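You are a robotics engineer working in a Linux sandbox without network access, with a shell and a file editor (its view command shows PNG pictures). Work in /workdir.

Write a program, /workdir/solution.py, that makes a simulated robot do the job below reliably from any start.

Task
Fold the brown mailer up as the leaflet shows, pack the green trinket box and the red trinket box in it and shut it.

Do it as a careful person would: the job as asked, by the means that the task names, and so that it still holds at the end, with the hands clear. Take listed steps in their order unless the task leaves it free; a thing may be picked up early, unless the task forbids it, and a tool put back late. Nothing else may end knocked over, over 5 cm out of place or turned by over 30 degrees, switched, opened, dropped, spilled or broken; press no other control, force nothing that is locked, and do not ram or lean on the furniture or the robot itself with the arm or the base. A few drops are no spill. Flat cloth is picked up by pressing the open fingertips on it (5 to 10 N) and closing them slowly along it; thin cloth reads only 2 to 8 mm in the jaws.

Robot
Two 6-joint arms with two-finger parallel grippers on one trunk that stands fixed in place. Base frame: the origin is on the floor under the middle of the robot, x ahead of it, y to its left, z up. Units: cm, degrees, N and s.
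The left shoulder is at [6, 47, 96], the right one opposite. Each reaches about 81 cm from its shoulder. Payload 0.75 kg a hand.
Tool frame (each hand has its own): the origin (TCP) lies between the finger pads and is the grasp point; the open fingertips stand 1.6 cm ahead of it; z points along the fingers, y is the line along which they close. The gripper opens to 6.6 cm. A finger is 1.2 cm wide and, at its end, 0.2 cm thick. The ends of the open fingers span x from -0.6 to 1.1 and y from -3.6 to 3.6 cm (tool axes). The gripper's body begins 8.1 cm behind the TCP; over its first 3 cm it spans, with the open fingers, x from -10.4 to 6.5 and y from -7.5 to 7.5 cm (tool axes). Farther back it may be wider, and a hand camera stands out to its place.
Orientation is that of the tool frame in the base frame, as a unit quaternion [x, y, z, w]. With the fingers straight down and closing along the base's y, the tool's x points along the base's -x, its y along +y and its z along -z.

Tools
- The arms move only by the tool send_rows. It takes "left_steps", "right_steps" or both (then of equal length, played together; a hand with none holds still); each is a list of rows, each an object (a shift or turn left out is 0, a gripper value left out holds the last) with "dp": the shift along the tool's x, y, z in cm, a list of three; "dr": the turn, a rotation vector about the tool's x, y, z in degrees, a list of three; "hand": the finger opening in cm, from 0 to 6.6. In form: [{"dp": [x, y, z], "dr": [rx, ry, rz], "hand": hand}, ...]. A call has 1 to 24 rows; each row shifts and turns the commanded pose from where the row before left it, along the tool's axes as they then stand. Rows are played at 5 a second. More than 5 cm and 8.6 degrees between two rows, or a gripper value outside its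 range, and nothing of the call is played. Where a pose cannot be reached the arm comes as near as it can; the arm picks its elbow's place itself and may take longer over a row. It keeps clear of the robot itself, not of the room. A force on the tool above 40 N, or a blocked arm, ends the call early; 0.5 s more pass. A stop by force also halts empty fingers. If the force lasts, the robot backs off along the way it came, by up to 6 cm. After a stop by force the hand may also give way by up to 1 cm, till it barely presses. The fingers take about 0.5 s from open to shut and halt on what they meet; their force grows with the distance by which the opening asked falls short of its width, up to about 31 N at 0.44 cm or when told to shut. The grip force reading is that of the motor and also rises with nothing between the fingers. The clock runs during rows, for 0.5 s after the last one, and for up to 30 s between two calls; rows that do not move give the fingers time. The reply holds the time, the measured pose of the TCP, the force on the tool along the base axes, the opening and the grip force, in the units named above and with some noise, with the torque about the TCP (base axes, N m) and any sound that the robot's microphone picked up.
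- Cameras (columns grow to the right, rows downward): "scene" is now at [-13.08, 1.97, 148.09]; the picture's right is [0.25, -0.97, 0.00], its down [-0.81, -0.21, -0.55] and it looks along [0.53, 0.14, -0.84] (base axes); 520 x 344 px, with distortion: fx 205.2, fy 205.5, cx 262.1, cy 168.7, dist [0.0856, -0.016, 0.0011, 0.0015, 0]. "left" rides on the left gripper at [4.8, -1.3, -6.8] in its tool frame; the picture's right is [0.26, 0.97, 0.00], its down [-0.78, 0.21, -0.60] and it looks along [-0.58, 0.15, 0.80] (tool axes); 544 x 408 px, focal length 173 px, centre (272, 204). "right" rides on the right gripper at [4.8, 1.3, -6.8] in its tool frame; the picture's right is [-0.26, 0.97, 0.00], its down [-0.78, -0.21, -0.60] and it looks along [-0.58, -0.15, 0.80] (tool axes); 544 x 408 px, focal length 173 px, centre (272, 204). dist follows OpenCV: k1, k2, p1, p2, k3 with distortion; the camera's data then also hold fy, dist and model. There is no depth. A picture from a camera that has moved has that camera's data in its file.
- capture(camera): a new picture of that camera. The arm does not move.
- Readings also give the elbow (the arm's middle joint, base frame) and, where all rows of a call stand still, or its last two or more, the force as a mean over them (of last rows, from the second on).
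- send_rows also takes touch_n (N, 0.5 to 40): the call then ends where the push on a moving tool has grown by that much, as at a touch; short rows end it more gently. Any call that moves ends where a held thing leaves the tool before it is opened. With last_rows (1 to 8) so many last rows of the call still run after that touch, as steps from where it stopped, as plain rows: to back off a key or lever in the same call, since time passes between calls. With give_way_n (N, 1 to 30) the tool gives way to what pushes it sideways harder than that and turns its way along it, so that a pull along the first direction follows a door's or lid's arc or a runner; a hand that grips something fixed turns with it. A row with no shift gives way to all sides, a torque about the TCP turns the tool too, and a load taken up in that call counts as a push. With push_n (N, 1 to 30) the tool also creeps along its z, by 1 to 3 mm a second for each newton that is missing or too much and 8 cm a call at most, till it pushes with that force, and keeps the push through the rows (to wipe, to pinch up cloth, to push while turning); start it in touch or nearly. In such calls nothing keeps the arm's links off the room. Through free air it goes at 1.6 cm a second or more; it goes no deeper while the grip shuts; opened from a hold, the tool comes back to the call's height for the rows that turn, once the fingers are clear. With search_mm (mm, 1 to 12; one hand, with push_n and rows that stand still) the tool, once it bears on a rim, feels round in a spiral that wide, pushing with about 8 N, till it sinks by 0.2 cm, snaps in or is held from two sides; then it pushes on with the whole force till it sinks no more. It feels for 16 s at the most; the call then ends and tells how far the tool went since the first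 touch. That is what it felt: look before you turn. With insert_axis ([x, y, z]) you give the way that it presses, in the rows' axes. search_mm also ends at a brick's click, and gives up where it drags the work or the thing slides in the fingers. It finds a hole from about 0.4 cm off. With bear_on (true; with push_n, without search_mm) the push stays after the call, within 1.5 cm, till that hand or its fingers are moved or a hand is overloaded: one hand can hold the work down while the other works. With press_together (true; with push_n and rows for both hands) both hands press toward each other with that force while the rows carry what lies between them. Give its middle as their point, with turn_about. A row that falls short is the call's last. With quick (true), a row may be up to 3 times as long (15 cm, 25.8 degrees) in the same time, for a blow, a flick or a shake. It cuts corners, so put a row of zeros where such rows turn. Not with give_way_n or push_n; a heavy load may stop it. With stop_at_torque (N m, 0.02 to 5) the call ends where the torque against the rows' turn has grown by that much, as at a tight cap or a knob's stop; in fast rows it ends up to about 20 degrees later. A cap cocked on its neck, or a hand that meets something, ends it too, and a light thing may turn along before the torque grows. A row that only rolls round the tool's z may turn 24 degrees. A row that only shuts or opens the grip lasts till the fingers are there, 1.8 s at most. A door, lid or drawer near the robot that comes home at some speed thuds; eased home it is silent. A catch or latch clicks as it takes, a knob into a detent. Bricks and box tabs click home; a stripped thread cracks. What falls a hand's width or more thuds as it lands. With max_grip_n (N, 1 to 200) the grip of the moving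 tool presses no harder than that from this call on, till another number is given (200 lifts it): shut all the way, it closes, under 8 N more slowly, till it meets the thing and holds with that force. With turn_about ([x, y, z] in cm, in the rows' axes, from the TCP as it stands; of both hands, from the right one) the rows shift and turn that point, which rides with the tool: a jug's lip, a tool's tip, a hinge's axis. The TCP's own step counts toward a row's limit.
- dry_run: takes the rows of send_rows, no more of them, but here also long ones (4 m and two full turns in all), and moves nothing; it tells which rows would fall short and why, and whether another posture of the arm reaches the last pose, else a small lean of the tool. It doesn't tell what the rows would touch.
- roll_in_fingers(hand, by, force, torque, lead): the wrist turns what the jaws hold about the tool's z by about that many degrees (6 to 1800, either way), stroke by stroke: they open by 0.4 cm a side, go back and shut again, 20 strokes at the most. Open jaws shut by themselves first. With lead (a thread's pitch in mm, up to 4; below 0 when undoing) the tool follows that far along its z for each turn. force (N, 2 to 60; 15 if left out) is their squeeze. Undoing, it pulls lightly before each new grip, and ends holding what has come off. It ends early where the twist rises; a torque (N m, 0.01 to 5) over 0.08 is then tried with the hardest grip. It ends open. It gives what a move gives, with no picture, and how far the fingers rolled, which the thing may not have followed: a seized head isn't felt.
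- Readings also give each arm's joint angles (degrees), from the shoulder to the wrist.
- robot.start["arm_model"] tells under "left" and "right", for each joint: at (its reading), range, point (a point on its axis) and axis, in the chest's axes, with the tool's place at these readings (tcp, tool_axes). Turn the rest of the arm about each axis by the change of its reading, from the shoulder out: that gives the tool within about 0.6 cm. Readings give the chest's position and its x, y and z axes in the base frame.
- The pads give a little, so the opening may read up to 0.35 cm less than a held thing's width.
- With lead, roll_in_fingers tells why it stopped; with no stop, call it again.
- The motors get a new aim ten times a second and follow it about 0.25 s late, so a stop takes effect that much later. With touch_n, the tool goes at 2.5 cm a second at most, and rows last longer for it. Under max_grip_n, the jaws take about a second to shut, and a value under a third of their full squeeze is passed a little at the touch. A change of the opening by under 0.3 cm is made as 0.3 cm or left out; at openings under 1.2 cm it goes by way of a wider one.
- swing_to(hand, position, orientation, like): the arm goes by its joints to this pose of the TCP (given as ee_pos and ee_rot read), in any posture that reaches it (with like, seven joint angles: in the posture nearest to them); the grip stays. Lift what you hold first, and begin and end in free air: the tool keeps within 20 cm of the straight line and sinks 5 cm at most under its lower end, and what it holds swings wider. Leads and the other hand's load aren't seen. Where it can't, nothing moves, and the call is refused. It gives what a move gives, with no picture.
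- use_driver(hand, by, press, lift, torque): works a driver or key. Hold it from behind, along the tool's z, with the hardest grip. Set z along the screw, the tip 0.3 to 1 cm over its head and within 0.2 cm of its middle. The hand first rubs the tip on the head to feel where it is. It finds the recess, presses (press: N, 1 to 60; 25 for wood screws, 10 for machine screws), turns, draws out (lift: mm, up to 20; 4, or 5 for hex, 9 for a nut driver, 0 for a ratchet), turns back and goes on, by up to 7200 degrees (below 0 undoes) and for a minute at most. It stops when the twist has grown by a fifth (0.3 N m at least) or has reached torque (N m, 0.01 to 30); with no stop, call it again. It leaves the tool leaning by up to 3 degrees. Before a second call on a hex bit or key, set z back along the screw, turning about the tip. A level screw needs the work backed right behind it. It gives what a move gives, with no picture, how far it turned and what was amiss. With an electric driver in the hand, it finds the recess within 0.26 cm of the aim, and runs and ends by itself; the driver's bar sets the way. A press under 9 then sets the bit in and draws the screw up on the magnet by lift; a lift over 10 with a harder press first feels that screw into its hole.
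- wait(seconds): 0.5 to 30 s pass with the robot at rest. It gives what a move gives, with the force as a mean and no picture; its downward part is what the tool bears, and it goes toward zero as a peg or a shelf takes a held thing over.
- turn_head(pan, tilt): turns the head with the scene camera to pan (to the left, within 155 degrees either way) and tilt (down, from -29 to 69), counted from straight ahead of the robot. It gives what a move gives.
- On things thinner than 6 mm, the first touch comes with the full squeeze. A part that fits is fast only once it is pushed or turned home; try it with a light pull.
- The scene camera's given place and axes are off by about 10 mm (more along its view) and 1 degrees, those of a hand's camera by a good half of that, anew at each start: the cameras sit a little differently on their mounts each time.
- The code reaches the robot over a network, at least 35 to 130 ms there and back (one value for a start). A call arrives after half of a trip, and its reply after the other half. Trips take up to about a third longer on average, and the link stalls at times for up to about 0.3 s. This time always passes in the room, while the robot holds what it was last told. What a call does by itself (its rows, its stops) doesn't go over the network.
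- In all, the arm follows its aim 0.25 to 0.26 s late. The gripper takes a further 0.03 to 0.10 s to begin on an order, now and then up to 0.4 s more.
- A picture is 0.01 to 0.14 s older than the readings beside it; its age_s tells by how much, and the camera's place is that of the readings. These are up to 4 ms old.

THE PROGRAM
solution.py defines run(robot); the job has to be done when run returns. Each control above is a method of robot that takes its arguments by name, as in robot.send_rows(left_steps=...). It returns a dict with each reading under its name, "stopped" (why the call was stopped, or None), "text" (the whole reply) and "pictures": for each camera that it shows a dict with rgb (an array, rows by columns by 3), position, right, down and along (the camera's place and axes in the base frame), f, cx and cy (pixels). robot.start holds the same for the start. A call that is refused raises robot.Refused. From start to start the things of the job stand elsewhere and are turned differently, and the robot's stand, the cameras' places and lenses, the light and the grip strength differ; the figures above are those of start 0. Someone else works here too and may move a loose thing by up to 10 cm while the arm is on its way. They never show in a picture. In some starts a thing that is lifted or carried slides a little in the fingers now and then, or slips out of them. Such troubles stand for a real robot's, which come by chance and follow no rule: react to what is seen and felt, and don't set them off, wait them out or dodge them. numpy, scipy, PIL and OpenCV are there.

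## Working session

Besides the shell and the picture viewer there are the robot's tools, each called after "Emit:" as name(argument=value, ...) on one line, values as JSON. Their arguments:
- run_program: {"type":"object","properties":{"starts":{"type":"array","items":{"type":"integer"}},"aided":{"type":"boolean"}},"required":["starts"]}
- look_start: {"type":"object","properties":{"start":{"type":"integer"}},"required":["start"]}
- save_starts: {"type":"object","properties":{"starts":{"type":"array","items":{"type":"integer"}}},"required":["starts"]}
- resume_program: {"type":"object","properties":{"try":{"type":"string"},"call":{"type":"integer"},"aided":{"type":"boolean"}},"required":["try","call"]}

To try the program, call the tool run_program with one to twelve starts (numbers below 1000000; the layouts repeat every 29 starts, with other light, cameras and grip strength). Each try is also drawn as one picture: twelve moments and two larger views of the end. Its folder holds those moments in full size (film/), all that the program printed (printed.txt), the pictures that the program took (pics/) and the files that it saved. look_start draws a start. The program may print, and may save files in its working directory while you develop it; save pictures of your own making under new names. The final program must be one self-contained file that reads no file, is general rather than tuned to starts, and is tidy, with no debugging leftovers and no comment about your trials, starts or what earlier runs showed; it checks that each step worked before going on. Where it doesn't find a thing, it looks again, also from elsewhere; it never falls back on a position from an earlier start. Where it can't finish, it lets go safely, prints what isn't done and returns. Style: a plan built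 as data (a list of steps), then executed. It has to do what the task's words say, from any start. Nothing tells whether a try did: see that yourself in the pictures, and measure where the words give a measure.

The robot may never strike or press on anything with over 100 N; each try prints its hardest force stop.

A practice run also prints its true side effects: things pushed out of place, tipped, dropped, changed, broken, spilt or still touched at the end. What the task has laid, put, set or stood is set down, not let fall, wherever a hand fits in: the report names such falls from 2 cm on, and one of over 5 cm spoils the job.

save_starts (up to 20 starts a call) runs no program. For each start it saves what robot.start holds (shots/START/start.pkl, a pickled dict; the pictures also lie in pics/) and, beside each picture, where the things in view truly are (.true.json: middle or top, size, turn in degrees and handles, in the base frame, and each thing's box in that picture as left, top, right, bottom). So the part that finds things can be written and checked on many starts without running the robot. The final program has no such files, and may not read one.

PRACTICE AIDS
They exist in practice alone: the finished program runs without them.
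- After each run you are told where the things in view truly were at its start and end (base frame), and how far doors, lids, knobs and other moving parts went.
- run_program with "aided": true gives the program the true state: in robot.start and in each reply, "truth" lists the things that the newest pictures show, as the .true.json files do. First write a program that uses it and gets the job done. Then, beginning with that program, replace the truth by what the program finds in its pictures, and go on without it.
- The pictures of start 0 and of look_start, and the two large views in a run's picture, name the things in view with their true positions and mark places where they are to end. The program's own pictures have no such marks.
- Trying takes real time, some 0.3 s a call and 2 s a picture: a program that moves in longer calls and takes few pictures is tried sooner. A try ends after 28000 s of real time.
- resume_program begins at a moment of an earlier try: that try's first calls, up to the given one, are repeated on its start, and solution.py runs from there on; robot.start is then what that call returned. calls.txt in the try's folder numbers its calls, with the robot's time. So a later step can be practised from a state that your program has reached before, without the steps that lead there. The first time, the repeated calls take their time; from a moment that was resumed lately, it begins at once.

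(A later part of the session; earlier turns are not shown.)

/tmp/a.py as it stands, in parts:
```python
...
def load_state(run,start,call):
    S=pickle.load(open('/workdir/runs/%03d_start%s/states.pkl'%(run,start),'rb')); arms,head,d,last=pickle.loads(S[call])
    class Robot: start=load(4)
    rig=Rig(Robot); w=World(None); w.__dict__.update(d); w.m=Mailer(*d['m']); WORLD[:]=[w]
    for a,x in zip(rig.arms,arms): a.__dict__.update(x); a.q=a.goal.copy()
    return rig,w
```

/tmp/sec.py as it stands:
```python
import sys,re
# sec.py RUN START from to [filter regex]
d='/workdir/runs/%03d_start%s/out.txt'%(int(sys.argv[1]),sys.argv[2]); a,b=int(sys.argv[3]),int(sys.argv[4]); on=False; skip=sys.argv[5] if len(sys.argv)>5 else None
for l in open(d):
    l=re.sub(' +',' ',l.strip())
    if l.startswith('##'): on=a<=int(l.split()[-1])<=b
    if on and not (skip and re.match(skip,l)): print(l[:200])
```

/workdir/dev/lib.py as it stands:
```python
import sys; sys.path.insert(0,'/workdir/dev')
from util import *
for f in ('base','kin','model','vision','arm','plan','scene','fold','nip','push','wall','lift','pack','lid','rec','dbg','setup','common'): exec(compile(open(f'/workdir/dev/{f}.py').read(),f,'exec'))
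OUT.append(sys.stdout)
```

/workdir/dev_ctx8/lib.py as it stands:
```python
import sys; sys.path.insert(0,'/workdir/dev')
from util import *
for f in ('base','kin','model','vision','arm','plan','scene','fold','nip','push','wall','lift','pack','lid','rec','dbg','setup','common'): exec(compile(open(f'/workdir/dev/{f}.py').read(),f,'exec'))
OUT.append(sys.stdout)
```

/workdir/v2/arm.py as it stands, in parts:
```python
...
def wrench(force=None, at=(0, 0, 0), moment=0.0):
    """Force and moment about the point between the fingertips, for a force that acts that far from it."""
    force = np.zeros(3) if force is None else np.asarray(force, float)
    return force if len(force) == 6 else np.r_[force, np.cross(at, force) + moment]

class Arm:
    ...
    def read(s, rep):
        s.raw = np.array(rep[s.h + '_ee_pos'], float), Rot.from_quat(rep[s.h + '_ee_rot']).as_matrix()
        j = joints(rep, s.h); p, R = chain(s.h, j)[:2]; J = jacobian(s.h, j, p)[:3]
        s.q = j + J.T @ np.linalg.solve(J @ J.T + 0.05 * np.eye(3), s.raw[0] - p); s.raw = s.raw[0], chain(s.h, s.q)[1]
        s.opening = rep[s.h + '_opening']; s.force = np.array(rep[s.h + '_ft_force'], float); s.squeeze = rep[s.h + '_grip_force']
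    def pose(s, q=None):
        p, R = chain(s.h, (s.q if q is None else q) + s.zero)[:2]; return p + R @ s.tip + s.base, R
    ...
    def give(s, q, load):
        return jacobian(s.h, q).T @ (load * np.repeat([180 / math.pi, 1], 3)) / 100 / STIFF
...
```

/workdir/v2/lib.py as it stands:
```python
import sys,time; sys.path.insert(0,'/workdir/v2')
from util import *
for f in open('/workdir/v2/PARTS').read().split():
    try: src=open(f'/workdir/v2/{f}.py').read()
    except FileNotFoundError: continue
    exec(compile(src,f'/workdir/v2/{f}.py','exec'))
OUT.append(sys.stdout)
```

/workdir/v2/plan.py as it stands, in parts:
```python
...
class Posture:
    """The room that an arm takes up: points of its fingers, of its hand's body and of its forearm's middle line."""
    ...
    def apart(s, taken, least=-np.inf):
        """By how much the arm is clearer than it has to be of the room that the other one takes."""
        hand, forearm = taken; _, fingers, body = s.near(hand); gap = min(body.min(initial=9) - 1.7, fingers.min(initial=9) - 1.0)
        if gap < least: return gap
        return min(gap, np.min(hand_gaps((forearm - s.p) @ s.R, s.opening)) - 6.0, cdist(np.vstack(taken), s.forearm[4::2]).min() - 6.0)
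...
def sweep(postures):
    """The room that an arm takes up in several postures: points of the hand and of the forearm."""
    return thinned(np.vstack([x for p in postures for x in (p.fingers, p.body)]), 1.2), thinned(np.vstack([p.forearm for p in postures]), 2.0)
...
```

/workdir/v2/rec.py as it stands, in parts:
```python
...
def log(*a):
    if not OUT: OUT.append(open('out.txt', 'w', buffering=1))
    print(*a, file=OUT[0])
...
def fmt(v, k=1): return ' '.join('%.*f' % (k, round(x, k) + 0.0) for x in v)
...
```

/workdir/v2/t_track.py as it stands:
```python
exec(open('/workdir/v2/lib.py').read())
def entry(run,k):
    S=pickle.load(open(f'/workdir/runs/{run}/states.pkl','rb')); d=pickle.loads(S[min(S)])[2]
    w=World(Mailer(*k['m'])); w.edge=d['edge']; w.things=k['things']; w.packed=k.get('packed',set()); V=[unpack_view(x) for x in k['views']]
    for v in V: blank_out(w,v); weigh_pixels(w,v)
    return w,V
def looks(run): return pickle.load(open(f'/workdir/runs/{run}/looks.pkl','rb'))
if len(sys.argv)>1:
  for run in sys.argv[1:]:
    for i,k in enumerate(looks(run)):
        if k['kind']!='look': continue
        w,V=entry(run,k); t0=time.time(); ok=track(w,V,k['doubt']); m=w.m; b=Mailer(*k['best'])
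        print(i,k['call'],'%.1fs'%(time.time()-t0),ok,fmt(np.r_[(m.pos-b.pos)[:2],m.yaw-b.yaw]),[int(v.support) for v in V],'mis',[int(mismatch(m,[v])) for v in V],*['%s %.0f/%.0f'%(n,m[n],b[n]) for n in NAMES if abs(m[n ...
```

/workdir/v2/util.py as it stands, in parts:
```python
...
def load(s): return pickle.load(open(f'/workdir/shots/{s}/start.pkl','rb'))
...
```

```bash
cd /workdir; cat /tmp/v.py; cat /tmp/tr.py; python3 /tmp/tr.py 061 12 541 552 B,F,lbe,lfe,rbe,rfe,ro,lo,L | cut -c1-200;  python3 /tmp/tr.py 061 26 526 537 B,F,lbe,lfe,rbe,rfe,ro,lo,L | cut -c1-200; ls runs/061_start12/pics | awk -F_ '$1>=545 && $1<=560' | tr '\n' ' '
```

```text
import sys; a=sys.argv[1:]; sys.argv=sys.argv[:1]
exec(open('/workdir/v2/t_track.py').read())
run=a[0]; L=looks(run); ims=[]
for c in a[1:]:
    k=min([k for k in L if k['kind']!='still'],key=lambda k:abs(k['call']-int(c))); m=Mailer(*k.get('got',k['m']))
    print(k['kind'],k['call'],*['%s=%.0f'%(n,m[n]) for n in NAMES if abs(m[n])>2])
    for x in k['views']:
        v=unpack_view(x); im=overlay(v,m,2); c0=np.clip(v.project(m.pos+3*UP)*2,[260,220],[im.shape[1]-260,im.shape[0]-220]).astype(int); ims.append(gam(im[c0[1]-220:c0[1]+220,c0[0]-260:c0[0]+260],0.7))
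tile(ims,3,0.85)
import pickle,sys,re
import numpy as np
exec(open('/workdir/v2/lib.py').read())
run,start,a,b=sys.argv[1:5]; names=sys.argv[5].split(',')
L=pickle.load(open('/workdir/runs/%s_start%s/log.pkl'%(run,start),'rb')); off=int(sys.argv[6]) if len(sys.argv)>6 else 0
for i in range(int(a),int(b)):
    rep=L[i-off][0]; T={t['name'].replace('brown mailer','').strip() or 'floor':t for t in rep.get('truth',[])}
    print(i,' '.join('%s=%.0f'%(SHORT[n],t['now']) for n,t in T.items() if SHORT.get(n) in names), (fmt(T['floor']['centre'][:2])+' %.0f'%T['floor']['yaw']) if 'floor' in T else '', *['%s[%s] o%.1f'%(h[0],fmt(rep[h+'_ee_pos']),rep[h+'_opening']) for h in ('left','right') if h+'_ee_pos' in rep])
541 lbe=90 lo=0 lfe=81 B=31 L=-1 F=80 rbe=92 38.5 3.3 -84 l[42.9 12.1 79.5] o0.2 r[37.8 -11.7 96.3] o6.6
542 lbe=90 lo=0 lfe=81 B=31 L=-1 F=80 rbe=92 38.6 3.3 -84 l[43.0 12.1 79.5] o0.2 r[37.8 -11.7 96.3] o6.6
543 lbe=89 lo=0 lfe=81 B=40 L=-1 F=80 rbe=92 38.9 3.7 -83 l[42.4 12.6 79.3] o0.2 r[37.8 -11.7 96.3] o6.6
544 lbe=89 lo=0 lfe=81 B=48 L=-1 F=80 rbe=92 rfe=82 38.9 3.7 -83 l[41.5 12.7 79.0] o0.2 r[37.8 -11.7 96.3] o6.6
545 lbe=88 lo=0 lfe=81 B=61 F=80 L=-1 rbe=92 rfe=82 38.8 3.6 -82 l[40.5 12.7 78.4] o0.2 r[37.8 -11.7 96.3] o6.6
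546 lbe=88 lo=0 lfe=81 B=74 F=80 L=-1 rbe=92 rfe=82 38.7 3.6 -82 l[39.5 12.6 77.6] o0.2 r[37.8 -11.7 96.3] o6.6
547 lbe=87 lo=2 lfe=81 B=78 F=81 L=-0 rbe=92 38.6 3.5 -81 l[39.2 12.7 77.1] o0.2 r[37.8 -11.7 96.3] o6.6
548 lbe=87 lo=2 lfe=81 B=78 F=81 L=-0 rbe=92 38.6 3.5 -81 l[39.2 12.7 77.1] o0.2 r[37.8 -11.7 96.3] o6.6
549 lbe=86 lo=2 lfe=80 B=78 F=81 L=-0 rbe=92 38.6 3.5 -81 l[39.2 12.8 77.1] o0.2 r[37.8 -11.7 96.3] o6.6
550 lbe=85 lo=1 lfe=78 B=77 F=82 L=-0 rbe=92 rfe=82 38.9 4.0 -78 l[39.0 13.2 77.3] o0.2 r[37.8 -11.7 96.3] o6.6
551 lbe=85 lo=1 lfe=78 B=77 F=82 L=-0 rbe=92 rfe=82 38.9 4.0 -78
526 lbe=90 lo=0 lfe=93 B=36 L=-0 F=89 rbe=90 rfe=83 37.9 2.8 -86 l[42.2 10.1 79.6] o0.2 r[34.8 -6.4 94.1] o6.6
527 lbe=90 lo=0 lfe=93 B=36 L=-0 F=89 rbe=90 rfe=83 37.9 2.9 -86 l[42.1 10.3 79.6] o0.2 r[34.8 -6.4 94.1] o6.6
528 lbe=90 lo=0 lfe=93 B=44 L=-0 F=89 rbe=90 rfe=83 38.1 3.3 -85 l[41.4 10.6 79.5] o0.2 r[34.8 -6.4 94.1] o6.6
529 lbe=89 lo=0 lfe=93 B=52 L=-0 F=89 rbe=90 rfe=83 38.1 3.3 -84 l[40.5 10.6 79.3] o0.2 r[34.8 -6.4 94.1] o6.6
530 lbe=89 lo=0 lfe=93 B=60 F=89 L=-0 rbe=90 rfe=83 38.1 3.3 -84 l[39.5 10.5 78.9] o0.2 r[34.8 -6.4 94.1] o6.6
531 lbe=89 lo=0 lfe=93 B=70 F=89 L=-0 rbe=90 38.1 3.3 -84 l[38.4 10.3 78.2] o0.2 r[34.8 -6.4 94.1] o6.6
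532 lbe=89 lo=0 lfe=93 B=85 F=90 L=-0 38.1 3.3 -84 l[37.3 10.4 76.9] o0.2 r[34.8 -6.4 94.2] o6.6
533 lbe=89 lo=1 lfe=94 B=85 F=90 L=-0 38.1 3.3 -84 l[37.4 10.4 76.9] o0.2 r[34.8 -6.5 94.2] o6.6
534 lbe=90 lo=2 lfe=94 B=85 F=90 L=-0 38.1 3.3 -84 l[37.3 10.4 76.9] o0.2 r[34.8 -6.5 94.2] o6.6
535 lbe=90 lo=2 lfe=93 B=79 F=90 L=-0 rbe=90 38.1 3.3 -84 l[38.0 10.5 77.7] o0.2 r[34.8 -6.5 94.2] o6.6
536 lbe=90 lo=2 lfe=93 B=79 F=90 L=-0 rbe=90 38.1 3.3 -84
548_left.json 548_left.png 549_right.json 549_right.png 550_scene.json 550_scene.png 
```

```bash
cd /workdir; python3 /tmp/sec.py 061 3 979 1040 | cut -c1-150 | sed -n '12,40p';  python3 /tmp/sec.py 061 2 611 611 | cut -c1-150 | sed -n '20,40p'; python3 /tmp/sec.py 061 14 678 678 | cut -c1-150 | sed -n '13,40p'
```

```text
f x[0 2 3] l1001 [-6.2 -1.6 4.1] e[-1 -1 1] F[-10 -2 11] o4.8 g4 lbe=92 lfe=92 lt=89
f x[1 3 2] l1002 [-6.4 -1.5 3.1] e[-2 0 -2] F[-9 -3 8] o4.2 g3 li=21 lt=99
STOP stopped in row 1 (left hand): the held thing left the tool; the commanded pose i []
f x[2 3 2] l1004 [-7.1 1.2 3.6] e[-4 27 9] F[-6 -2 -4] o3.6 g5 li=40 |38.7 2.3 -100 t4
STOP stopped in row 2 (left hand): the held thing left the tool; the commanded pose i []
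f x[0 -2 1] l1006 [-7.3 1.4 3.9] e[-2 29 18] F[-9 0 -1] o2.9 g4 lbe=90 lfe=90 li=54 |38.7 2.2 -102 t5
squeeze l1008 [-7.8 0.9 5.9] e[2 24 20] F[-5 -2 -1] o2.4 g22 li=62 lo=89 lt=98 |38.4 2.8 -101 t12
rock 8 l1009 [-8.0 1.0 5.4] e[0 25 15] F[2 2 -6] o2.4 g22 li=64 lt=96 |38.5 2.9 -101 t10
rock 8 l1010 [-8.0 1.0 5.4] e[0 25 15] F[-3 0 -2] o2.4 g22
rock -3 l1011 [-8.1 0.9 5.4] e[-1 24 15] F[-8 -4 3] o2.2 g21 |38.4 3.0 -100 t9
rock 8 l1013 [-8.1 1.1 5.5] e[-1 26 16] F[3 3 -6] o2.1 g22 li=82 lt=82 |38.5 2.9 -101 t9
rock 8 l1014 [-8.2 1.1 5.4] e[-2 26 15] F[-1 1 -2] o2.1 g21 |38.5 2.9 -101 t8
rock -3 l1015 [-8.3 1.0 5.3] e[-3 25 14] F[-10 -4 2] o1.8 g22 lt=84 |38.4 3.0 -101 t7
rock 12 l1017 [-8.2 1.2 5.6] e[-2 27 17] F[2 2 -6] o2.1 g22 li=106 lt=55 |38.5 2.9 -102 t8
rock 12 l1018 [-8.2 1.2 5.6] e[-2 27 17] F[-2 0 -3] o2.1 g22
rock -3 l1019 [-8.4 1.1 5.2] e[-4 26 13] F[-6 -1 1] o1.6 g17 li=99 lt=74 |38.4 2.9 -101 t6
rock 8 l1021 [-8.1 1.2 5.6] e[-2 27 17] F[1 2 -4] o1.9 g22 li=117 lt=47 |38.5 2.8 -102 t7
rock 8 l1022 [-8.1 1.2 5.6] e[-1 27 17] F[-3 1 -1] o1.9 g22
rock -3 l1023 [-8.4 1.1 5.1] e[-4 26 12] F[-8 -2 2] o1.5 g14 li=106 lt=71 |38.4 2.9 -102 t6
open l1027 [-8.6 5.3 16.2] e[2 23 29] F[1 0 -2] o3.2 g0 lbe=88 lfe=89 li=64 lo=78 lt=55 |38.7 2.8 -104 t6
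=> B=88 F=90 lbe=88 lfe=89 li=64 lo=52 lt=55 rbe=90 rfe=90 ri=89 ro=89 rt=90 |35.4 3.7 -103 | fit 0.0 -0.1 0.2 [166, 71, 305] lfe-4 lt+8 li-30 WRONG
## roll the left inner wall over the ears 1036
NOROOM there is no room for both hands
=> B=88 F=90 lbe=88 lfe=89 li=64 lo=52 lt=55 rbe=90 rfe=90 ri=89 ro=89 rt=90 |35.4 3.7 -103 | fit 0.0 0.2 -0.3 [141, 187, 300] lt+17 li-21 WRONG
f x[1 1 0] r644 [6.1 -0.2 3.0] e[-1 -2 -3] F[3 -2 3] o4.3 g1 F=81 rbe=92 ri=51 rt=73 |37.1 2.5 -89
f x[1 1 1] r645 [6.6 -0.2 2.2] e[-1 -2 -4] F[3 -3 3] o3.6 g0 rbe=90 rfe=89 ri=71 ro=88
f x[2 1 3] r646 [7.1 0.0 1.9] e[0 0 -2] F[3 -3 2] o2.8 g0 lbe=92 ri=82 |37.2 2.4 -88
squeeze r648 [8.0 0.0 1.8] e[0 0 -1] F[-3 1 0] o0.8 g33 ri=110 ro=90 rt=70
rock 8 r649 [7.8 0.0 1.8] e[-2 0 -1] F[-6 5 -1] o1.3 g4
rock 8 r650 [7.9 0.0 1.8] e[-1 0 -1] F[-8 4 -1] o1.1 g33 ri=108 |37.2 2.3 -88 t1
rock -3 r651 [8.2 0.0 1.7] e[2 0 -2] F[5 -5 14] o0.8 g33 lbe=90 rt=73 |37.1 2.0 -87 t1
rock 8 r653 [7.9 0.0 1.7] e[-1 0 -2] F[-7 4 -2] o1.2 g4 rt=71 |37.3 2.3 -88 t1
rock 8 r654 [8.1 0.0 1.7] e[1 0 -3] F[-5 3 -3] o1.1 g33 ri=106 |37.2 2.1 -88 t1
rock -3 r655 [8.3 -0.1 1.6] e[3 -1 -3] F[5 -3 11] o0.8 g33 rt=75
rock 12 r657 [7.7 0.0 1.6] e[-3 0 -3] F[-6 5 -2] o1.5 g4 B=86 rt=71
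rock 12 r658 [7.8 0.0 1.6] e[-2 0 -3] F[-8 5 -2] o1.4 g33
rock -3 r659 [8.3 -0.1 1.5] e[3 -1 -4] F[5 -3 11] o0.8 g25 ri=104 rt=76 |37.1 1.9 -88 t1
rock 8 r661 [7.9 0.0 1.6] e[-1 0 -4] F[-6 5 -4] o1.2 g5 ri=109 rt=68 |37.2 2.2 -88 t1
rock 8 r662 [8.1 0.0 1.5] e[1 0 -4] F[-5 3 -6] o1.1 g33 |37.2 2.0 -88 t1
rock -3 r663 [8.3 -0.1 1.4] e[3 -1 -5] F[5 -3 10] o0.8 g34 ri=107 rt=73 |37.1 1.9 -87 t1
open r667 [8.2 0.0 7.7] e[2 -2 -5] F[0 0 -3] o3.2 g0 B=84 rfe=87 ri=64 ro=52 rt=43 |37.5 2.1 -86 t1
turn l668 [-7.4 2.7 2.0] e[-3 0 -3] F[-4 1 4] o0.2 g33 lbe=104 |37.6 2.4 -86
=> B=46 F=83 lbe=90 lfe=90 rbe=89 rfe=87 ri=63 ro=51 rt=42 |37.3 2.4 -86 | fit 0.0 -0.2 0.2 [124, 183, 254] lfe-3 rfe+3 rt+20 ri-31 WRONG
f x[2 1 0] l700 [-6.2 -1.5 3.2] e[0 0 0] F[-7 -1 4] o4.2 g0 lbe=90 li=18
f x[2 1 1] l701 [-6.6 -1.4 2.5] e[0 1 -1] F[-2 0 3] o3.6 g0 li=37
f x[1 1 1] l702 [-7.0 -1.5 2.1] e[1 0 0] F[-3 -1 4] o2.9 g1 li=53
squeeze l704 [-7.3 -1.7 2.3] e[7 -2 2] F[4 -1 1] o2.0 g33 li=62 lo=89 |40.2 3.9 -70 t1
rock 8 l705 [-7.8 -1.7 2.2] e[2 -2 1] F[6 2 2] o1.3 g33 li=100 |40.1 4.1 -70
rock 8 l706 [-7.8 -1.7 2.2] e[2 -2 1] F[0 -2 6] o1.3 g33
rock -3 l707 [-8.0 -1.7 2.0] e[0 -2 -1] F[-3 -1 17] o0.8 g33 li=105
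rock 8 l709 [-7.9 -1.7 1.9] e[1 -2 -2] F[6 2 -2] o1.3 g5 B=89 li=99 heard: click, click
rock 8 l710 [-7.9 -1.7 1.9] e[1 -2 -2] F[9 2 -3] o1.2 g33
rock -3 l711 [-8.3 -1.7 1.8] e[-3 -2 -3] F[-4 -2 14] o0.8 g33 li=90 |40.0 4.3 -71
open l715 [-8.5 -1.8 7.9] e[-2 -1 -4] F[0 0 -3] o3.2 g0
=> B=89 F=89 lbe=90 lfe=90 li=90 lo=90 lt=90 rbe=90 rfe=90 ri=90 ro=90 rt=90 |40.0 4.2 -71 | fit 0.0 0.1 0.4 [216, 240, 213]
```

```bash
cd /workdir; python3 - <<'E'
import pickle,numpy as np
L=pickle.load(open('runs/061_start3/log.pkl','rb'))
for i in range(1001,1008):
    r=L[i][0]; print(i,r['clock'],r['stopped'],np.round(r['left_ee_pos'],2),np.round(r['right_ee_pos'],2),r['left_ft_force'],r['right_ft_force'],r['left_opening'],np.round(r['left_joint angles'],1),[k for k in r if 'left' not in k[:4] and 'right' not in k[:5]][:0])
print([k for k in L[1003][0]])
E
sed -n '1000,1008p' runs/061_start3/calls.txt; grep -h STOP runs/061_*/out.txt | cut -c1-100 | sort | uniq -c
```

```text
1001 1534.2 None [35.21  7.95 79.45] [36.66 -6.91 80.81] [-2.9, 10.0, 10.7] [0.0, -3.0, 15.2] 4.77 [  49.1   31.3    0.   101.3   19.5   31.3 -141.5] []
1002 1535.5 None [35.36  7.99 78.57] [36.67 -6.92 80.81] [-3.5, 9.1, 8.3] [-0.9, -2.2, 17.4] 4.19 [  50.    33.5    0.    98.3   13.    34.7 -135. ] []
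1003 1536.8 stopped in row 1 (left hand): the held thing left the tool; the commanded pose is now the measured one [35.35  8.07 77.84] [36.64 -6.91 80.82] [0.8, -1.9, 0.4] [-1.2, -1.6, 3.5] 3.71 [  50.7   35.3    0.    95.8    9.2   37.9 -131.3] []
1004 1537.8 None [38.02  8.67 79.02] [35.2  -6.43 80.77] [-2.2, 5.4, -4.3] [8.5, -8.5, 20.1] 3.65 [  48.2   34.6    0.    94.5    7.8   37.5 -130.9] []
1005 1540.5 stopped in row 2 (left hand): the held thing left the tool; the commanded pose is now the measured one [38.2   8.85 79.39] [34.99 -6.49 80.82] [0.2, -0.1, -0.5] [-1.0, -0.2, 2.9] 2.88 [  48.6   34.6    0.    93.3    4.8   39.7 -128.1] []
1006 1541.3 None [38.21  8.78 79.4 ] [35.01 -6.51 80.78] [-0.9, 8.8, -1.2] [2.5, -7.7, 22.1] 2.91 [  48.8   34.7    0.    93.2    4.3   39.7 -127.4] []
1007 1542.8 None [37.81  9.18 81.38] [34.83 -6.48 80.7 ] [-0.3, 3.3, -5.2] [2.2, -8.6, 22.1] 2.4 [  49.6   32.9    0.    91.4    1.2   46.1 -125. ] []
['stopped', 'clock', 'left_ee_pos', 'left_ee_rot', 'left_ft_force', 'left_moment', 'left_opening', 'left_grip_force', 'left_joint angles', 'left_elbow', 'right_ee_pos', 'right_ee_rot', 'right_ft_force', 'right_moment', 'right_opening', 'right_grip_force', 'right_joint angles', 'right_elbow', "left joints allow a turn about the tool's z of", "right joints allow a turn about the tool's z of", 'chest position', 'chest axes', 'head pan, tilt', 'stopped in row 1 (left hand)', 'truth']
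1000 1533.2 s send_rows
1001 1534.2 s send_rows
1002 1535.5 s send_rows
1003 1536.8 s send_rows
1004 1537.8 s send_rows
1005 1540.5 s send_rows
1006 1541.3 s send_rows
1007 1542.8 s send_rows
1008 1544.3 s send_rows
      1 STOP  ["row 1 (row 1: the arm would meet the robot's body; short by 0.5 cm and 0.0 degrees)"]
      1 STOP  ["row 1 (row 1: the arm would meet the robot's body; short by 1.5 cm and 4.0 degrees)"]
      3 STOP  ["row 1 (row 1: the arm would meet the robot's body; short by 1.8 cm and 5.0 degrees)"]
     10 STOP  ["row 1 (row 1: the arm would meet the robot's body; short by 1.9 cm and 5.0 degrees)"]
      4 STOP  ["row 1 (row 1: the arm would meet the robot's body; short by 2.0 cm and 5.0 degrees)"]
      7 STOP  ["row 1 (row 1: the arm would meet the robot's body; short by 2.1 cm and 5.0 degrees)"]
     34 STOP  ["row 1 (row 1: the arm would meet the robot's body; short by 2.2 cm and 5.0 degrees)"]
      2 STOP  ["row 1 (row 1: the arm would meet the robot's body; short by 2.3 cm and 2.0 degrees)"]
     29 STOP  ["row 1 (row 1: the arm would meet the robot's body; short by 2.3 cm and 5.0 degrees)"]
      6 STOP  ["row 1 (row 1: the arm would meet the robot's body; short by 2.4 cm and 2.0 degrees)"]
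     19 STOP  ["row 1 (row 1: the arm would meet the robot's body; short by 2.4 cm and 5.0 degrees)"]
     38 STOP  ["row 1 (row 1: the arm would meet the robot's body; short by 2.5 cm and 2.0 degrees)"]
     49 STOP  ["row 1 (row 1: the arm would meet the robot's body; short by 2.6 cm and 2.0 degrees)"]
     22 STOP  ["row 1 (row 1: the arm would meet the robot's body; short by 2.7 cm and 2.0 degrees)"]
      5 STOP  ["row 1 (row 1: the arm would meet the robot's body; short by 2.8 cm and 2.0 degrees)"]
      2 STOP  ["row 1 (row 1: the arm would meet the robot's body; short by 2.9 cm and 2.0 degrees)"]
      1 STOP  ['row 1 (row 1: the arm would meet the other arm; short by 0.4 cm and 0.0 degrees)']
      3 STOP  ['row 1 (row 1: the arm would meet the other arm; short by 0.5 cm and 0.0 degrees)']
      2 STOP  ['row 1 (row 1: the arm would meet the other arm; short by 0.6 cm and 1.0 degrees)']
      3 STOP  ['row 2 (row 2: the arm would meet the other arm; short by 0.9 cm and 1.0 degrees)']
      1 STOP  ['row 2 (row 2: the arm would meet the other arm; short by 1.2 cm and 1.0 degrees)']
      3 STOP stopped in row 1 (left hand): the held thing left the tool; the commanded pose i []
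      1 STOP stopped in row 10 (left hand): the force on the tool passed its limit at 40 N (t ['row 10 (row 
      1 STOP stopped in row 11 (left hand): the force on the tool passed its limit at 40 N (t []
      1 STOP stopped in row 2 (left hand): the force on the tool passed its limit at 40 N (th []
      2 STOP stopped in row 2 (left hand): the held thing left the tool; the commanded pose i []
      1 STOP stopped in row 4 (left hand): the force on the tool passed its limit at 40 N (th []
```

```bash
cd /workdir; for f in runs/05[4-9]*/out.txt runs/061*/out.txt; do grep -H -B1 -A1 'STOP.*held thing' $f | sed 's/  */ /g; s/runs.//; s/.out.txt//' | grep -v '^--' | cut -c1-120 | grep -v STOP; done | head -70
```

```text
054_start10- f x[-1 1 0] r578 [6.0 -1.6 4.1] e[-2 -1 2] F[1 -2 6] o4.8 g2 F=81 ri=22 rt=78
054_start10- f x[0 1 0] r580 [6.2 -1.5 3.2] e[0 0 -1] F[6 -2 2] o4.3 g1 B=85 rbe=92 ri=47 rt=77 |35.8 7.4 -101 t3
054_start10- f x[3 1 0] l752 [-6.4 -1.4 3.4] e[-1 1 0] F[-7 -2 5] o4.1 g4 li=17 lt=99
054_start10- f x[3 1 0] l754 [-6.6 -1.5 2.8] e[0 0 1] F[-4 -2 4] o3.5 g2 li=33
054_start13- f x[-4 3 0] r572 [6.3 -1.4 3.6] e[1 1 2] F[9 -4 8] o4.4 g2 ri=39 rt=77
054_start13- f x[-4 3 -1] r574 [6.6 -1.4 2.6] e[0 1 -1] F[7 -3 1] o3.5 g3 rbe=92 rfe=94 ri=54 rt=85
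054_start13- f x[-3 3 0] r576 [6.9 -1.4 2.6] e[-2 1 4] F[8 -5 2] o2.8 g3 F=84 rfe=92 ri=60 rt=88 |36.2 4.2 -87
054_start13- f x[5 1 -2] l693 [-6.7 -1.4 2.8] e[0 1 1] F[-8 -2 8] o3.4 g3 li=36
054_start13- f x[4 1 -2] l695 [-7.0 -1.4 2.2] e[1 1 0] F[-5 0 5] o2.6 g3 li=53 |37.4 2.4 -76
054_start3- f x[-3 2 -1] r624 [6.1 -1.5 3.6] e[-2 0 2] F[5 -2 6] o4.1 g3 ri=40
054_start3- f x[-3 2 -1] r626 [6.4 -1.7 2.7] e[-2 -2 0] F[4 -2 1] o3.5 g2 rbe=91 rfe=94 ri=57 rt=82 |34.4 2.3 -88
054_start8- f x[-1 4 0] r906 [6.4 -1.8 2.3] e[-2 -3 -4] F[3 -4 2] o3.7 g0 ri=128 rt=13 |36.3 3.7 -74
054_start8- f x[0 4 1] r908 [7.1 -1.5 2.2] e[0 0 -1] F[-1 2 -2] o2.7 g1 ri=124 rt=28 |36.6 3.4 -73
056_start10- f x[-2 2 0] r584 [6.6 -0.2 2.3] e[0 -2 -3] F[6 -2 4] o3.6 g3 rbe=92 rfe=93 ri=60 rt=80 |36.5 3.9 -83
056_start10- f x[-2 2 1] r586 [7.0 -0.1 2.1] e[-1 -1 0] F[0 1 -1] o2.9 g3 B=86 F=83 rfe=89 ri=69 ro=88 rt=83 |36.6 4.0 -
056_start10- f x[3 2 -1] l707 [-6.3 -1.4 3.4] e[-1 1 0] F[-7 -1 6] o4.2 g3 li=16 lt=99
056_start10- f x[3 1 -1] l709 [-6.5 -1.5 2.5] e[1 0 -1] F[-2 0 3] o3.6 g2 li=38 lo=89 |37.8 2.3 -77
056_start10- f x[2 1 0] l711 [-6.9 -1.5 2.1] e[2 0 0] F[-3 0 5] o2.6 g2 li=52 lo=90
056_start15- f x[5 1 0] l730 [-6.4 -1.3 3.5] e[-1 2 1] F[-12 -2 8] o4.3 g3 li=16 lt=99
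056_start15- f x[5 0 0] l732 [-6.7 -1.3 2.6] e[-1 2 0] F[-8 0 8] o3.4 g4 li=38
056_start15- f x[5 0 0] l734 [-7.1 -1.5 2.0] e[0 0 -1] F[-5 1 3] o2.7 g3 lfe=90 li=54
056_start19- f x[5 2 -1] l729 [-6.5 -1.3 3.4] e[-2 2 0] F[-9 -2 7] o4.3 g2 li=16 lt=99
056_start19- f x[5 1 -1] l731 [-6.7 -1.4 2.5] e[0 1 0] F[-3 2 3] o3.7 g4 li=34 |36.2 3.8 -88
056_start19- f x[5 1 -1] l733 [-7.1 -1.6 2.6] e[0 -1 5] F[-6 -2 1] o2.8 g2 li=46 |36.1 3.8 -87
056_start21- f x[4 1 1] l651 [-6.5 -1.4 2.6] e[1 1 0] F[-5 0 4] o3.7 g2 li=33
056_start21- f x[3 0 2] l653 [-6.9 -1.6 2.2] e[2 -1 1] F[-1 1 0] o2.8 g4 li=49
056_start27- f x[1 0 3] l723 [-6.2 -1.4 3.5] e[0 1 1] F[-9 -2 6] o4.3 g2 li=16 lt=99
056_start27- f x[1 0 3] l725 [-6.4 -1.4 3.0] e[3 1 3] F[-8 0 4] o3.5 g4 li=33 |37.0 2.4 -74
056_start27- f x[1 0 2] l727 [-6.5 -1.4 2.8] e[5 1 6] F[-4 -1 6] o2.7 g3 li=46 |37.1 2.2 -74
056_start5- f x[-1 1 1] r636 [6.4 -1.9 2.3] e[-3 -4 -3] F[5 -3 4] o3.6 g1 rfe=92 ri=47 rt=93 |36.7 3.3 -87 t1
056_start5- f x[0 1 2] r638 [7.0 -1.7 2.3] e[-1 -2 2] F[4 -4 0] o2.7 g2 B=86 F=85 rbe=89 rfe=89 ri=57 ro=89 rt=96 |36.9 
056_start5- f x[5 1 -1] l777 [-6.4 -1.4 3.6] e[-1 1 2] F[-7 -1 5] o4.3 g2 li=13 lt=99
056_start5- f x[5 1 -2] l779 [-6.7 -1.4 2.6] e[-1 1 0] F[-6 0 4] o3.6 g1 li=36
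056_start5- f x[5 1 -2] l781 [-7.1 -1.4 2.2] e[0 1 0] F[-5 0 4] o2.7 g2 li=51
061_start17- f x[3 2 0] l657 [-6.6 -1.5 2.4] e[0 0 -2] F[-6 -1 5] o3.5 g4 li=39
061_start17- f x[2 1 1] l659 [-6.7 -1.4 2.4] e[4 1 3] F[-6 0 3] o2.9 g4 lbe=92 lfe=92 li=48 |37.4 1.6 -71
061_start23- f x[2 -2 1] l765 [-6.6 -1.3 2.6] e[0 2 0] F[-8 -1 6] o3.4 g3 li=38 |38.5 5.0 -88
061_start23- f x[1 -2 1] l767 [-6.9 -1.6 2.0] e[2 -1 -1] F[-3 1 3] o2.6 g2 li=54
061_start3- f x[1 3 2] l1002 [-6.4 -1.5 3.1] e[-2 0 -2] F[-9 -3 8] o4.2 g3 li=21 lt=99
061_start3- f x[2 3 2] l1004 [-7.1 1.2 3.6] e[-4 27 9] F[-6 -2 -4] o3.6 g5 li=40 |38.7 2.3 -100 t4
061_start3- f x[0 -2 1] l1006 [-7.3 1.4 3.9] e[-2 29 18] F[-9 0 -1] o2.9 g4 lbe=90 lfe=90 li=54 |38.7 2.2 -102 t5
061_start8- f x[4 2 -1] l705 [-6.6 -1.4 2.5] e[0 1 -1] F[-5 -1 6] o3.6 g5 li=36
061_start8- f x[4 1 -1] l707 [-6.9 -1.4 2.2] e[2 1 0] F[-3 -1 0] o2.8 g3 lbe=93 li=51 |37.2 3.1 -80
```

```bash
cd /workdir; python3 /tmp/sec.py 061 3 979 979 | cut -c1-170 | head -12; cat v2/plan.py
```

```text
## roll the left inner wall over the ears 979
plan left cost 1.3 gap 0.83 z[0.3 0.0 -0.9] x[0.0 1.0 0.0] hold [7.9 -2.0 5.8] z[-0.2 0.1 -1.0]
hold r986 [7.9 -1.9 5.9] e[0 0 0] F[1 -2 17] o0.0 g18
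glance | fit 0.0 0.0 0.2 [217, 32, 219] lfe-4
plan left cost 0.9 gap 0.84 z[0.3 0.0 -0.9] x[0.0 1.0 0.0]
f x[0 0 0] l995 [-18.5 -1.7 5.6] e[-1 -2 -2] F[-3 -2 0] o6.3 g0
f x[0 1 0] l996 [-15.0 -1.8 7.2] e[2 -3 -2] F[-4 -2 0] o6.3 g0 lo=54 lt=31
f x[0 1 1] l997 [-10.5 -1.8 7.6] e[2 -3 -2] F[-4 -2 0] o6.3 g0 li=6 lo=80 lt=38
f x[-1 1 2] l998 [-8.2 -1.8 6.4] e[1 -3 -3] F[-5 -3 2] o6.3 g0 lfe=90 li=10 lo=90 lt=52
f x[-1 1 3] l999 [-6.3 -1.8 5.4] e[-1 -3 -3] F[-11 -3 6] o4.6 g2 li=13 lt=73
f x[-1 2 3] l1000 [-6.3 -1.8 4.7] e[-2 -3 -1] F[-12 -3 9] o4.7 g4 lt=81
f x[0 2 3] l1001 [-6.2 -1.6 4.1] e[-1 -1 1] F[-10 -2 11] o4.8 g4 lbe=92 lfe=92 lt=89

LIMITS = np.array([[-170, 170], [-100, 68], [10, 170], [-171, 171], [12, 122], [-171, 171]])
def _skin():
    g = np.mgrid[-20:20:0.9, -11:27:0.9].reshape(2, -1).T; k = LABELS[((g[:, 1] + 13) * 20).astype(int), ((g[:, 0] + 21) * 20).astype(int)]
    half = len(RIM) // 2
    return np.vstack([np.c_[g, 0 * k][k >= 0], RIM[:half] * [1, 1, 0]]), np.r_[k[k >= 0], RIM_OWNER[:half]]
SKIN, SKIN_OWNER = _skin()
def skin(m):
    R, t = m.frames()[:2]; return np.einsum('nij,nj->ni', R[SKIN_OWNER], SKIN) + t[SKIN_OWNER]
BODY = np.array([[-0.5, 0, -10.35, 1.8, 7.5, 1.1], [-5.3, 0, -13.1, 5.9, 2.3, 2.2], [3.4, 0, -9.9, 2.6, 2.4, 1.0], [-1, 0, -20, 3.4, 3.8, 5.0]])
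BODY_POINTS = np.vstack([b[:3] + b[3:] * np.stack(np.meshgrid(*[np.linspace(-1, 1, int(h / 1.6) + 2) for h in b[3:]]), -1).reshape(-1, 3) for b in BODY])
@functools.lru_cache(None)
def finger_points(opening, step=0.25):
    s = np.r_[np.arange(-0.1, 3, step), np.arange(3, 7.6, 2 * step)]
    return np.vstack([np.c_[x, b * (opening / 2 + y), -s] for x in (np.minimum(0.5 + 0.26 * s, 2.2), -np.minimum(0.5 + 0.4 * s, 3.0)) for b in (1, -1) for y in (0.095 * s, np.minimum(0.22 + 0.43 * s, 2.5))])
def hand_gaps(X, opening):
    """Distances of points (in the tool's axes, from between the fingertips) to the fingers and to the hand's body."""
    u, s, big = abs(X[:, 1]) - opening / 2, -X[:, 2], np.maximum; t = np.minimum(s, 6.3); x = abs(X[:, 0] + 0.07 * t) - 0.5 - 0.33 * t
    finger = big(big(big(0.095 * s - u, (u - 0.22 - 0.43 * s) * 0.92), big(u - 2.5, x * 0.95)), big(-0.1 - s, s - 9.3))
    return finger, functools.reduce(np.minimum, [box_gap(X - b[:3], b[3:]) for b in BODY])
def box_gap(X, half):
    d = abs(X) - half; return np.maximum(np.maximum(d[:, 0], d[:, 1]), d[:, 2])
class Posture:
    """The room that an arm takes up: points of its fingers, of its hand's body and of its forearm's middle line."""
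    def __init__(s, a, q, opening):
        p, s.R, _, pivots = chain(a.h, q + a.zero); s.p = p + s.R @ a.tip + a.base; s.q, s.opening, s.held = q, opening, a.held
        s.fingers = s.p + finger_points(round(opening, 1), 0.5) @ s.R.T; s.body = s.p + BODY_POINTS @ s.R.T
        s.forearm = pivots[2] + (pivots[3] - pivots[2]) * np.linspace(0, 1, 13)[:, None]
    def near(s, X):
        """Which of the points are near the hand, and their distances to its fingers and to its body."""
        X = (X - s.p) @ s.R; close = box_gap(X - [-2, 0, -12], np.array([14.5, 13.5, 17])) < 0
        return close, *hand_gaps(X[close], s.opening)
    def apart(s, taken, least=-np.inf):
        """By how much the arm is clearer than it has to be of the room that the other one takes."""
        hand, forearm = taken; _, fingers, body = s.near(hand); gap = min(body.min(initial=9) - 1.7, fingers.min(initial=9) - 1.0)
        if gap < least: return gap
        return min(gap, np.min(hand_gaps((forearm - s.p) @ s.R, s.opening)) - 6.0, cdist(np.vstack(taken), s.forearm[4::2]).min() - 6.0)
def thinned(X, size): return X[np.unique(np.round(X / size), axis=0, return_index=True)[1]]
def sweep(postures):
    """The room that an arm takes up in several postures: points of the hand and of the forearm."""
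    return thinned(np.vstack([x for p in postures for x in (p.fingers, p.body)]), 1.2), thinned(np.vstack([p.forearm for p in postures]), 2.0)
def standing(a): return sweep([Posture(a, a.q, a.opening)])

class World:
    """The mailer, the table's edge, and the other things as boxes (centre, axes, half size)."""
    def __init__(s, m):
        s.m = m; s.edge = None; s.pressed, s.clicks = collections.Counter(), collections.Counter(); s.packed = set(); s.stage = s.board_home = None; s.parked = False; s.tries = collections.Counter(); s.things = {'platform': (np.array([0, 0, 74.0]), np.eye(3), np.array([18.8, 70, 9.3]))}
    def having(s, m):
        other = copy.copy(s); other.m = m; return other
    def gaps(s, posture, cloud, touch):
        fingers, body = posture.fingers, posture.body
        yield min(body[:, 2].min() - TABLE_Z - 1.2, 9 if 'table' in touch else fingers[:, 2].min() - TABLE_Z - 0.2)
        close, finger_gap, body_gap = posture.near(cloud[0]); allowed = np.array([n in touch for n in NAMES])
        yield min(body_gap.min(initial=9) - 0.7, finger_gap[~allowed[cloud[1][close]]].min(initial=9) - 0.4)
        yield cdist(cloud[0][cloud[0][:, 2] > posture.forearm[:, 2].min() - 7], posture.forearm[5:]).min(initial=9) - 5.4
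        for name, (centre, axes, half) in s.things.items():
            yield min(box_gap((body - centre) @ axes, half).min() - 1.0, box_gap((posture.forearm - centre) @ axes, half).min() - 5.0,
                      9 if name in touch else box_gap((fingers - centre) @ axes, half).min() - 0.6)
        if posture.held:
            centre, axes, half = posture.held; yield min(box_gap(((cloud[0] - posture.p) @ posture.R - centre) @ axes, half).min(), posture.p[2] - TABLE_Z - 4.0) - 0.5
    def room(s, posture, cloud=None, touch=(), other=None, least=-np.inf):
        """By how much the arm is clearer than it has to be. touch: what the fingers may meet."""
        room = posture.apart(other, least) if other else 9.0
        for gap in s.gaps(posture, cloud or cloud_of(s.m), touch):
            if room < least: break
            room = min(room, gap)
        return room

class Mark:
    """A pose on a stroke, with the mailer's shape there, what the fingers may touch and how they push. alone: the other hand isn't there yet."""
    def __init__(s, p, R, opening, m, touch=(), load=None, alone=False):
        s.p, s.R, s.opening, s.m, s.touch, s.load, s.alone = p, R, opening, m, touch, np.zeros(3) if load is None else load, alone
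    def __iter__(s): return iter((s.p, s.R, s.opening, s.load))
def cloud_of(m):
    """Points all over the mailer, and the panel that each belongs to."""
    if isinstance(m, tuple): return m
    if 'cloud' not in m.memo(): m.known['cloud'] = skin(m), SKIN_OWNER
    return m.known['cloud']
def joined(shapes):
    X, owner = map(np.concatenate, zip(*map(cloud_of, shapes))); ix = np.unique(np.c_[np.round(X / 0.6), owner], axis=0, return_index=True)[1]
    return X[ix], owner[ix]
def strain(q):
    """How awkward a posture is: stretched, near a joint's stop or near the wrist's dead point."""
    return (max(0, 45 - q[2]) / 20) ** 2 + (max(0, 30 - q[4]) / 14) ** 2 + (max(0, q[1] - 58) / 9) ** 2 + (max(0, abs(q[5]) - 140) / 40) ** 2 + (max(0, q[2] - 140) / 15) ** 2
def allowed(q, slack=0.0): return q is not None and (q > LIMITS[:, 0] - slack).all() and (q < LIMITS[:, 1] + slack).all()
def reach_cost(a, p, R):
    q = a.solve(p, R); return strain(q) if allowed(q, 6) else np.inf
def tightness(gap): return 2.5 * max(0, 1 - gap) ** 2

class Stroke:
    """A way for one arm through some marks. It may come with the stroke by which the other arm holds the mailer."""
    def __init__(s, arm, marks, postures, cost, gap):
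        s.arm, s.marks, s.postures, s.cost, s.gap, s.hold = arm, marks, postures, cost, gap, None
    def taken(s): return sweep([p for p, k in zip(s.postures, s.marks) if not k.alone])
def joints_for(a, marks):
    out = []
    for k in marks:
        q = a.solve(k.p, k.R)
        if not allowed(q) or (out and abs(q - out[-1]).max() > 100): return None
        out.append(q)
    return out
def strokes(w, options, other=None, least=-0.25, limit=9.0):
    """The strokes that are within reach and clear, cheapest first. options: (cost, arm, function that gives the marks, the strain in that cost)."""
    ready = []
    for n, (cost, a, make, counted) in enumerate(sorted(options, key=lambda option: option[0])):
        while ready and ready[0][0] <= cost: yield heapq.heappop(ready)[2]
        if cost > limit: break
        marks = make(); joints = joints_for(a, marks)
        if joints is None: continue
        cost += max(map(strain, joints)) - counted; gap, postures = 1.0, []
        for k, q in list(zip(marks, joints))[::-1]:
            postures.insert(0, Posture(a, q, k.opening)); gap = min(gap, w.room(postures[0], cloud_of(k.m), k.touch, None if k.alone else other, least))
            if gap < least: break
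        else:
            cost += tightness(gap); heapq.heappush(ready, (cost, n, Stroke(a, marks, postures, cost, gap)))
    yield from (stroke for cost, _, stroke in sorted(ready) if cost <= limit)
def choose(w, options, **limits):
    for stroke in strokes(w, options, **limits): return stroke
    raise NoRoom('there is no room for the hand')
def choose_beside(rig, w, a, options):
    """The stroke for one hand while the other one stays where it is."""
    return choose(w, [o for o in options if o[1] is a], other=standing(rig.other(a)), least=-0.9, limit=16)
def choose_pair(rig, w, options, holders, in_step=False, least=-0.25):
    """A stroke for one hand, and one by which the other hand holds the mailer. holders(arm, stroke) gives the options for that."""
    best, cost, pools = None, 12.0, {}
    for stroke in itertools.islice(strokes(w, options, limit=8), 30):
        if stroke.cost + 0.3 > cost: break
        b = rig.other(stroke.arm)
        if b not in pools: pools[b] = itertools.tee(itertools.islice(strokes(w, holders(b, stroke), limit=5), 200), 1)[0]
        for hold in copy.copy(pools[b]):
            if stroke.cost + hold.cost > cost - 0.1: break
            gap = 1.0
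            for i, (k, posture) in enumerate(zip(hold.marks[::-1], hold.postures[::-1])):
                if gap > least and not k.alone: gap = min(gap, posture.apart(sweep([stroke.postures[-1 - i]]) if in_step else stroke.taken, least))
            total = stroke.cost + hold.cost + tightness(gap - least - 0.25)
            if gap > least and total < cost: best, stroke.hold, cost = stroke, hold, total
    if best is None: raise NoRoom('there is no room for both hands')
    best.cost = cost
    return best
@functools.lru_cache(None)
def attitudes(leans, turn, around=30):
    """Tool axes that point down with these leans, in all directions and spun about the fingers."""
    return [(lean, rot(lean * np.array([cosd(az), sind(az), 0])) @ np.diag([-1.0, 1, -1]) @ Rz(spin))
            for lean in leans for az in range(0, 360 if lean else 1, around) for spin in range(0, 360, turn)]

def raised(a, q, height, radius=99.0):
    """The posture with the fingertips at least that high, and the wrist no farther out than radius."""
    p, R = a.pose(q); p = p + max(0, TABLE_Z + height - p[2]) * UP; wrist = p - R[:, 2] * (HAND + 1.5) - SH[a.h]
    r = math.hypot(*wrist[:2]); p[:2] -= wrist[:2] / r * max(0, r - min(radius, math.sqrt(max(58.5 ** 2 - wrist[2] ** 2, 100))))
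    up = a.solve(p, R)
    return up if allowed(up, 2) and abs(up - q).max() < 110 else q
def route(w, a, q1, opening, other, margin):
    """Postures that lead from the arm's goal to q1 through free air."""
    q0, best = a.goal, (-np.inf, None)
    room = lambda q: min(w.room(Posture(a, q, o), other=other) for o in {round(opening, 1), round(a.opening, 1)})
    ends = [(a.pose(q)[0], room(q)) for q in (q0, q1)]
    for h0, h1, radius in [(0, 0, 99)] + [(h, k, r) for r in (99, 40, 28) for h, k in ((10, 10), (17, 17), (26, 0), (0, 26), (26, 26), (32, 32))]:
        via = [q0, raised(a, q0, h0), raised(a, q0, h0, radius), raised(a, q1, h1, radius), raised(a, q1, h1), q1]; worst = np.inf
        for u, v in zip(via, via[1:]):
            n = int(abs((v - u) * [1, 1, 0.9, 0.4, 0.45, 0.25]).max() / 1.6)
            for t in np.arange(1, n + 1) / max(n, 1):
                if worst < best[0]: break
                q = u + (v - u) * t; p = a.pose(q)[0]
                worst = min(worst, room(q) - min([margin] + [gap - 0.3 + 0.2 * np.linalg.norm(p - end) for end, gap in ends]))
        if worst > best[0]: best = worst, [v for u, v in zip(via, via[1:]) if abs(v - u).max() > 0.01]
        if worst >= 0: break
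    if best[0] < 0.1 - margin: raise NoWay('there is no free way for the %s arm' % a.h)
    return best[1]
def travel(rig, w, a, q1, opening=None, margin=1.5):
    """Take the arm through free air to the posture q1."""
    rows, q0 = [], a.goal; a.planted = False
    for q in route(w, a, q1, a.opening if opening is None else opening, standing(rig.other(a)), margin):
        rows += [(v, None, np.zeros(3)) for v in rig.blend(a, q0, q)]; q0 = q
    rows += [(q1, None, np.zeros(3))]; rows[len(rows) // 2] = (rows[len(rows) // 2][0], opening, np.zeros(3))
    rig.play({a: rows})
```

```bash
cd /workdir; cat /tmp/a.py; cat > /tmp/x1.py <<'E'
exec(open('/tmp/a.py').read())
rig,w=load_state(61,3,979)
L=pickle.load(open('/workdir/runs/061_start3/log.pkl','rb'))
for i in range(999,1012):
    rep,d=L[i]; ql,gl=d['left']; qr,gr=d['right']
    Pl=Posture(rig.left,ql,rep['left_opening']); Pr=Posture(rig.right,qr,0)
    cl=gl+rig.left.give(gl,wrench(np.array([-1,-10,-6.]))); cr=gr+rig.right.give(gr,wrench(np.array([1,6,-18.])))
    print(i,'apart %.1f %.1f'%(Pl.apart(sweep([Pr])),Pr.apart(sweep([Pl]))), 'goal',fmt(rig.left.pose(gl)[0]),fmt(rig.right.pose(gr)[0]),'cmd apart %.1f'%Posture(rig.left,cl,4).apart(sweep([Posture(rig.right,cr,0)])),fmt(rig.left.pose(cl)[0]),fmt(rig.right.pose(cr)[0]), fmt(ql),'|',fmt(qr))
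E
python3 /tmp/x1.py
```

```text
exec(open('/workdir/v2/lib.py').read())
def load_state(run,start,call):
    S=pickle.load(open('/workdir/runs/%03d_start%s/states.pkl'%(run,start),'rb')); arms,head,d,last=pickle.loads(S[call])
    class Robot: start=load(4)
    rig=Rig(Robot); w=World(None); w.__dict__.update(d); w.m=Mailer(*d['m']); WORLD[:]=[w]
    for a,x in zip(rig.arms,arms): a.__dict__.update(x); a.q=a.goal.copy()
    return rig,w
999 apart 3.6 4.5 goal 35.6 8.3 79.6 36.3 -5.7 79.9 cmd apart 2.3 33.8 6.8 79.5 34.8 -5.9 77.9 49.3 29.5 101.3 18.2 33.3 -139.9 | 51.8 33.7 91.7 3.0 42.0 133.9
1000 apart 3.7 4.3 goal 35.6 8.2 78.9 36.3 -5.7 79.9 cmd apart 1.7 33.8 6.7 78.7 34.8 -5.9 77.9 49.2 30.4 101.2 18.6 32.7 -140.3 | 51.8 33.7 91.7 2.9 42.0 134.0
1001 apart 4.0 4.2 goal 35.6 8.3 78.0 36.3 -5.7 79.9 cmd apart 2.0 33.9 6.7 77.9 34.8 -5.9 77.9 49.1 31.3 101.4 19.5 31.4 -141.5 | 51.9 33.7 91.7 2.8 42.0 134.2
1002 apart 3.9 3.4 goal 35.6 8.4 77.3 36.3 -5.7 79.9 cmd apart 1.7 33.8 6.8 77.2 34.8 -5.9 77.9 50.0 33.4 98.3 13.0 34.7 -135.0 | 51.7 33.7 91.7 3.3 42.0 133.6
1003 apart 3.7 2.7 goal 35.6 8.8 76.6 36.3 -5.7 79.9 cmd apart 1.6 33.8 7.1 76.5 34.8 -5.9 77.9 50.7 35.2 95.8 9.2 37.9 -131.3 | 51.7 33.7 91.7 3.4 42.1 133.6
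1004 apart 3.3 2.9 goal 35.6 8.8 76.6 36.3 -5.7 79.9 cmd apart 1.6 33.8 7.1 76.5 34.8 -5.9 77.9 48.2 34.6 94.5 7.8 37.5 -130.9 | 53.4 33.5 92.0 3.3 43.1 134.6
1005 apart 3.1 2.8 goal 35.6 9.2 76.1 36.3 -5.7 79.9 cmd apart 1.6 33.8 7.5 76.1 34.8 -5.9 77.9 48.6 34.6 93.4 4.8 39.7 -128.1 | 53.4 33.4 91.9 3.6 43.7 134.0
1006 apart 3.1 2.7 goal 35.6 9.2 76.1 36.3 -5.7 79.9 cmd apart 1.6 33.8 7.5 76.1 34.8 -5.9 77.9 48.8 34.6 93.2 4.3 39.7 -127.4 | 53.4 33.4 92.0 3.6 43.5 134.1
1007 apart 2.8 2.9 goal 35.5 10.1 77.9 36.3 -5.7 79.9 cmd apart 1.6 33.7 8.4 77.8 34.8 -5.9 77.9 49.6 32.8 91.4 1.2 46.1 -125.0 | 53.6 33.3 92.3 3.7 43.2 134.1
1008 apart 2.8 2.9 goal 35.5 10.1 77.9 36.3 -5.7 79.9 cmd apart 1.6 33.7 8.4 77.8 34.8 -5.9 77.9 49.8 32.8 91.4 0.7 46.1 -124.7 | 53.6 33.3 92.4 3.7 43.2 134.1
1009 apart 3.9 4.3 goal 35.5 10.1 77.9 36.3 -5.7 79.9 cmd apart 2.9 33.8 8.5 77.8 34.8 -5.9 77.9 47.7 30.4 98.2 8.4 36.5 -133.1 | 53.6 33.5 92.0 3.8 43.3 134.1
1010 apart 3.9 4.3 goal 35.5 10.1 77.9 36.3 -5.7 79.9 cmd apart 2.9 33.8 8.5 77.8 34.8 -5.9 77.9 47.6 30.4 98.4 8.6 36.3 -133.2 | 53.6 33.5 91.9 3.8 43.3 134.1
1011 apart 2.5 2.3 goal 35.5 10.1 77.9 36.3 -5.7 79.9 cmd apart 1.1 33.7 8.4 77.8 34.8 -5.9 77.9 50.0 34.5 89.1 -0.9 49.7 -123.3 | 53.7 33.6 91.8 3.8 43.3 134.1
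```

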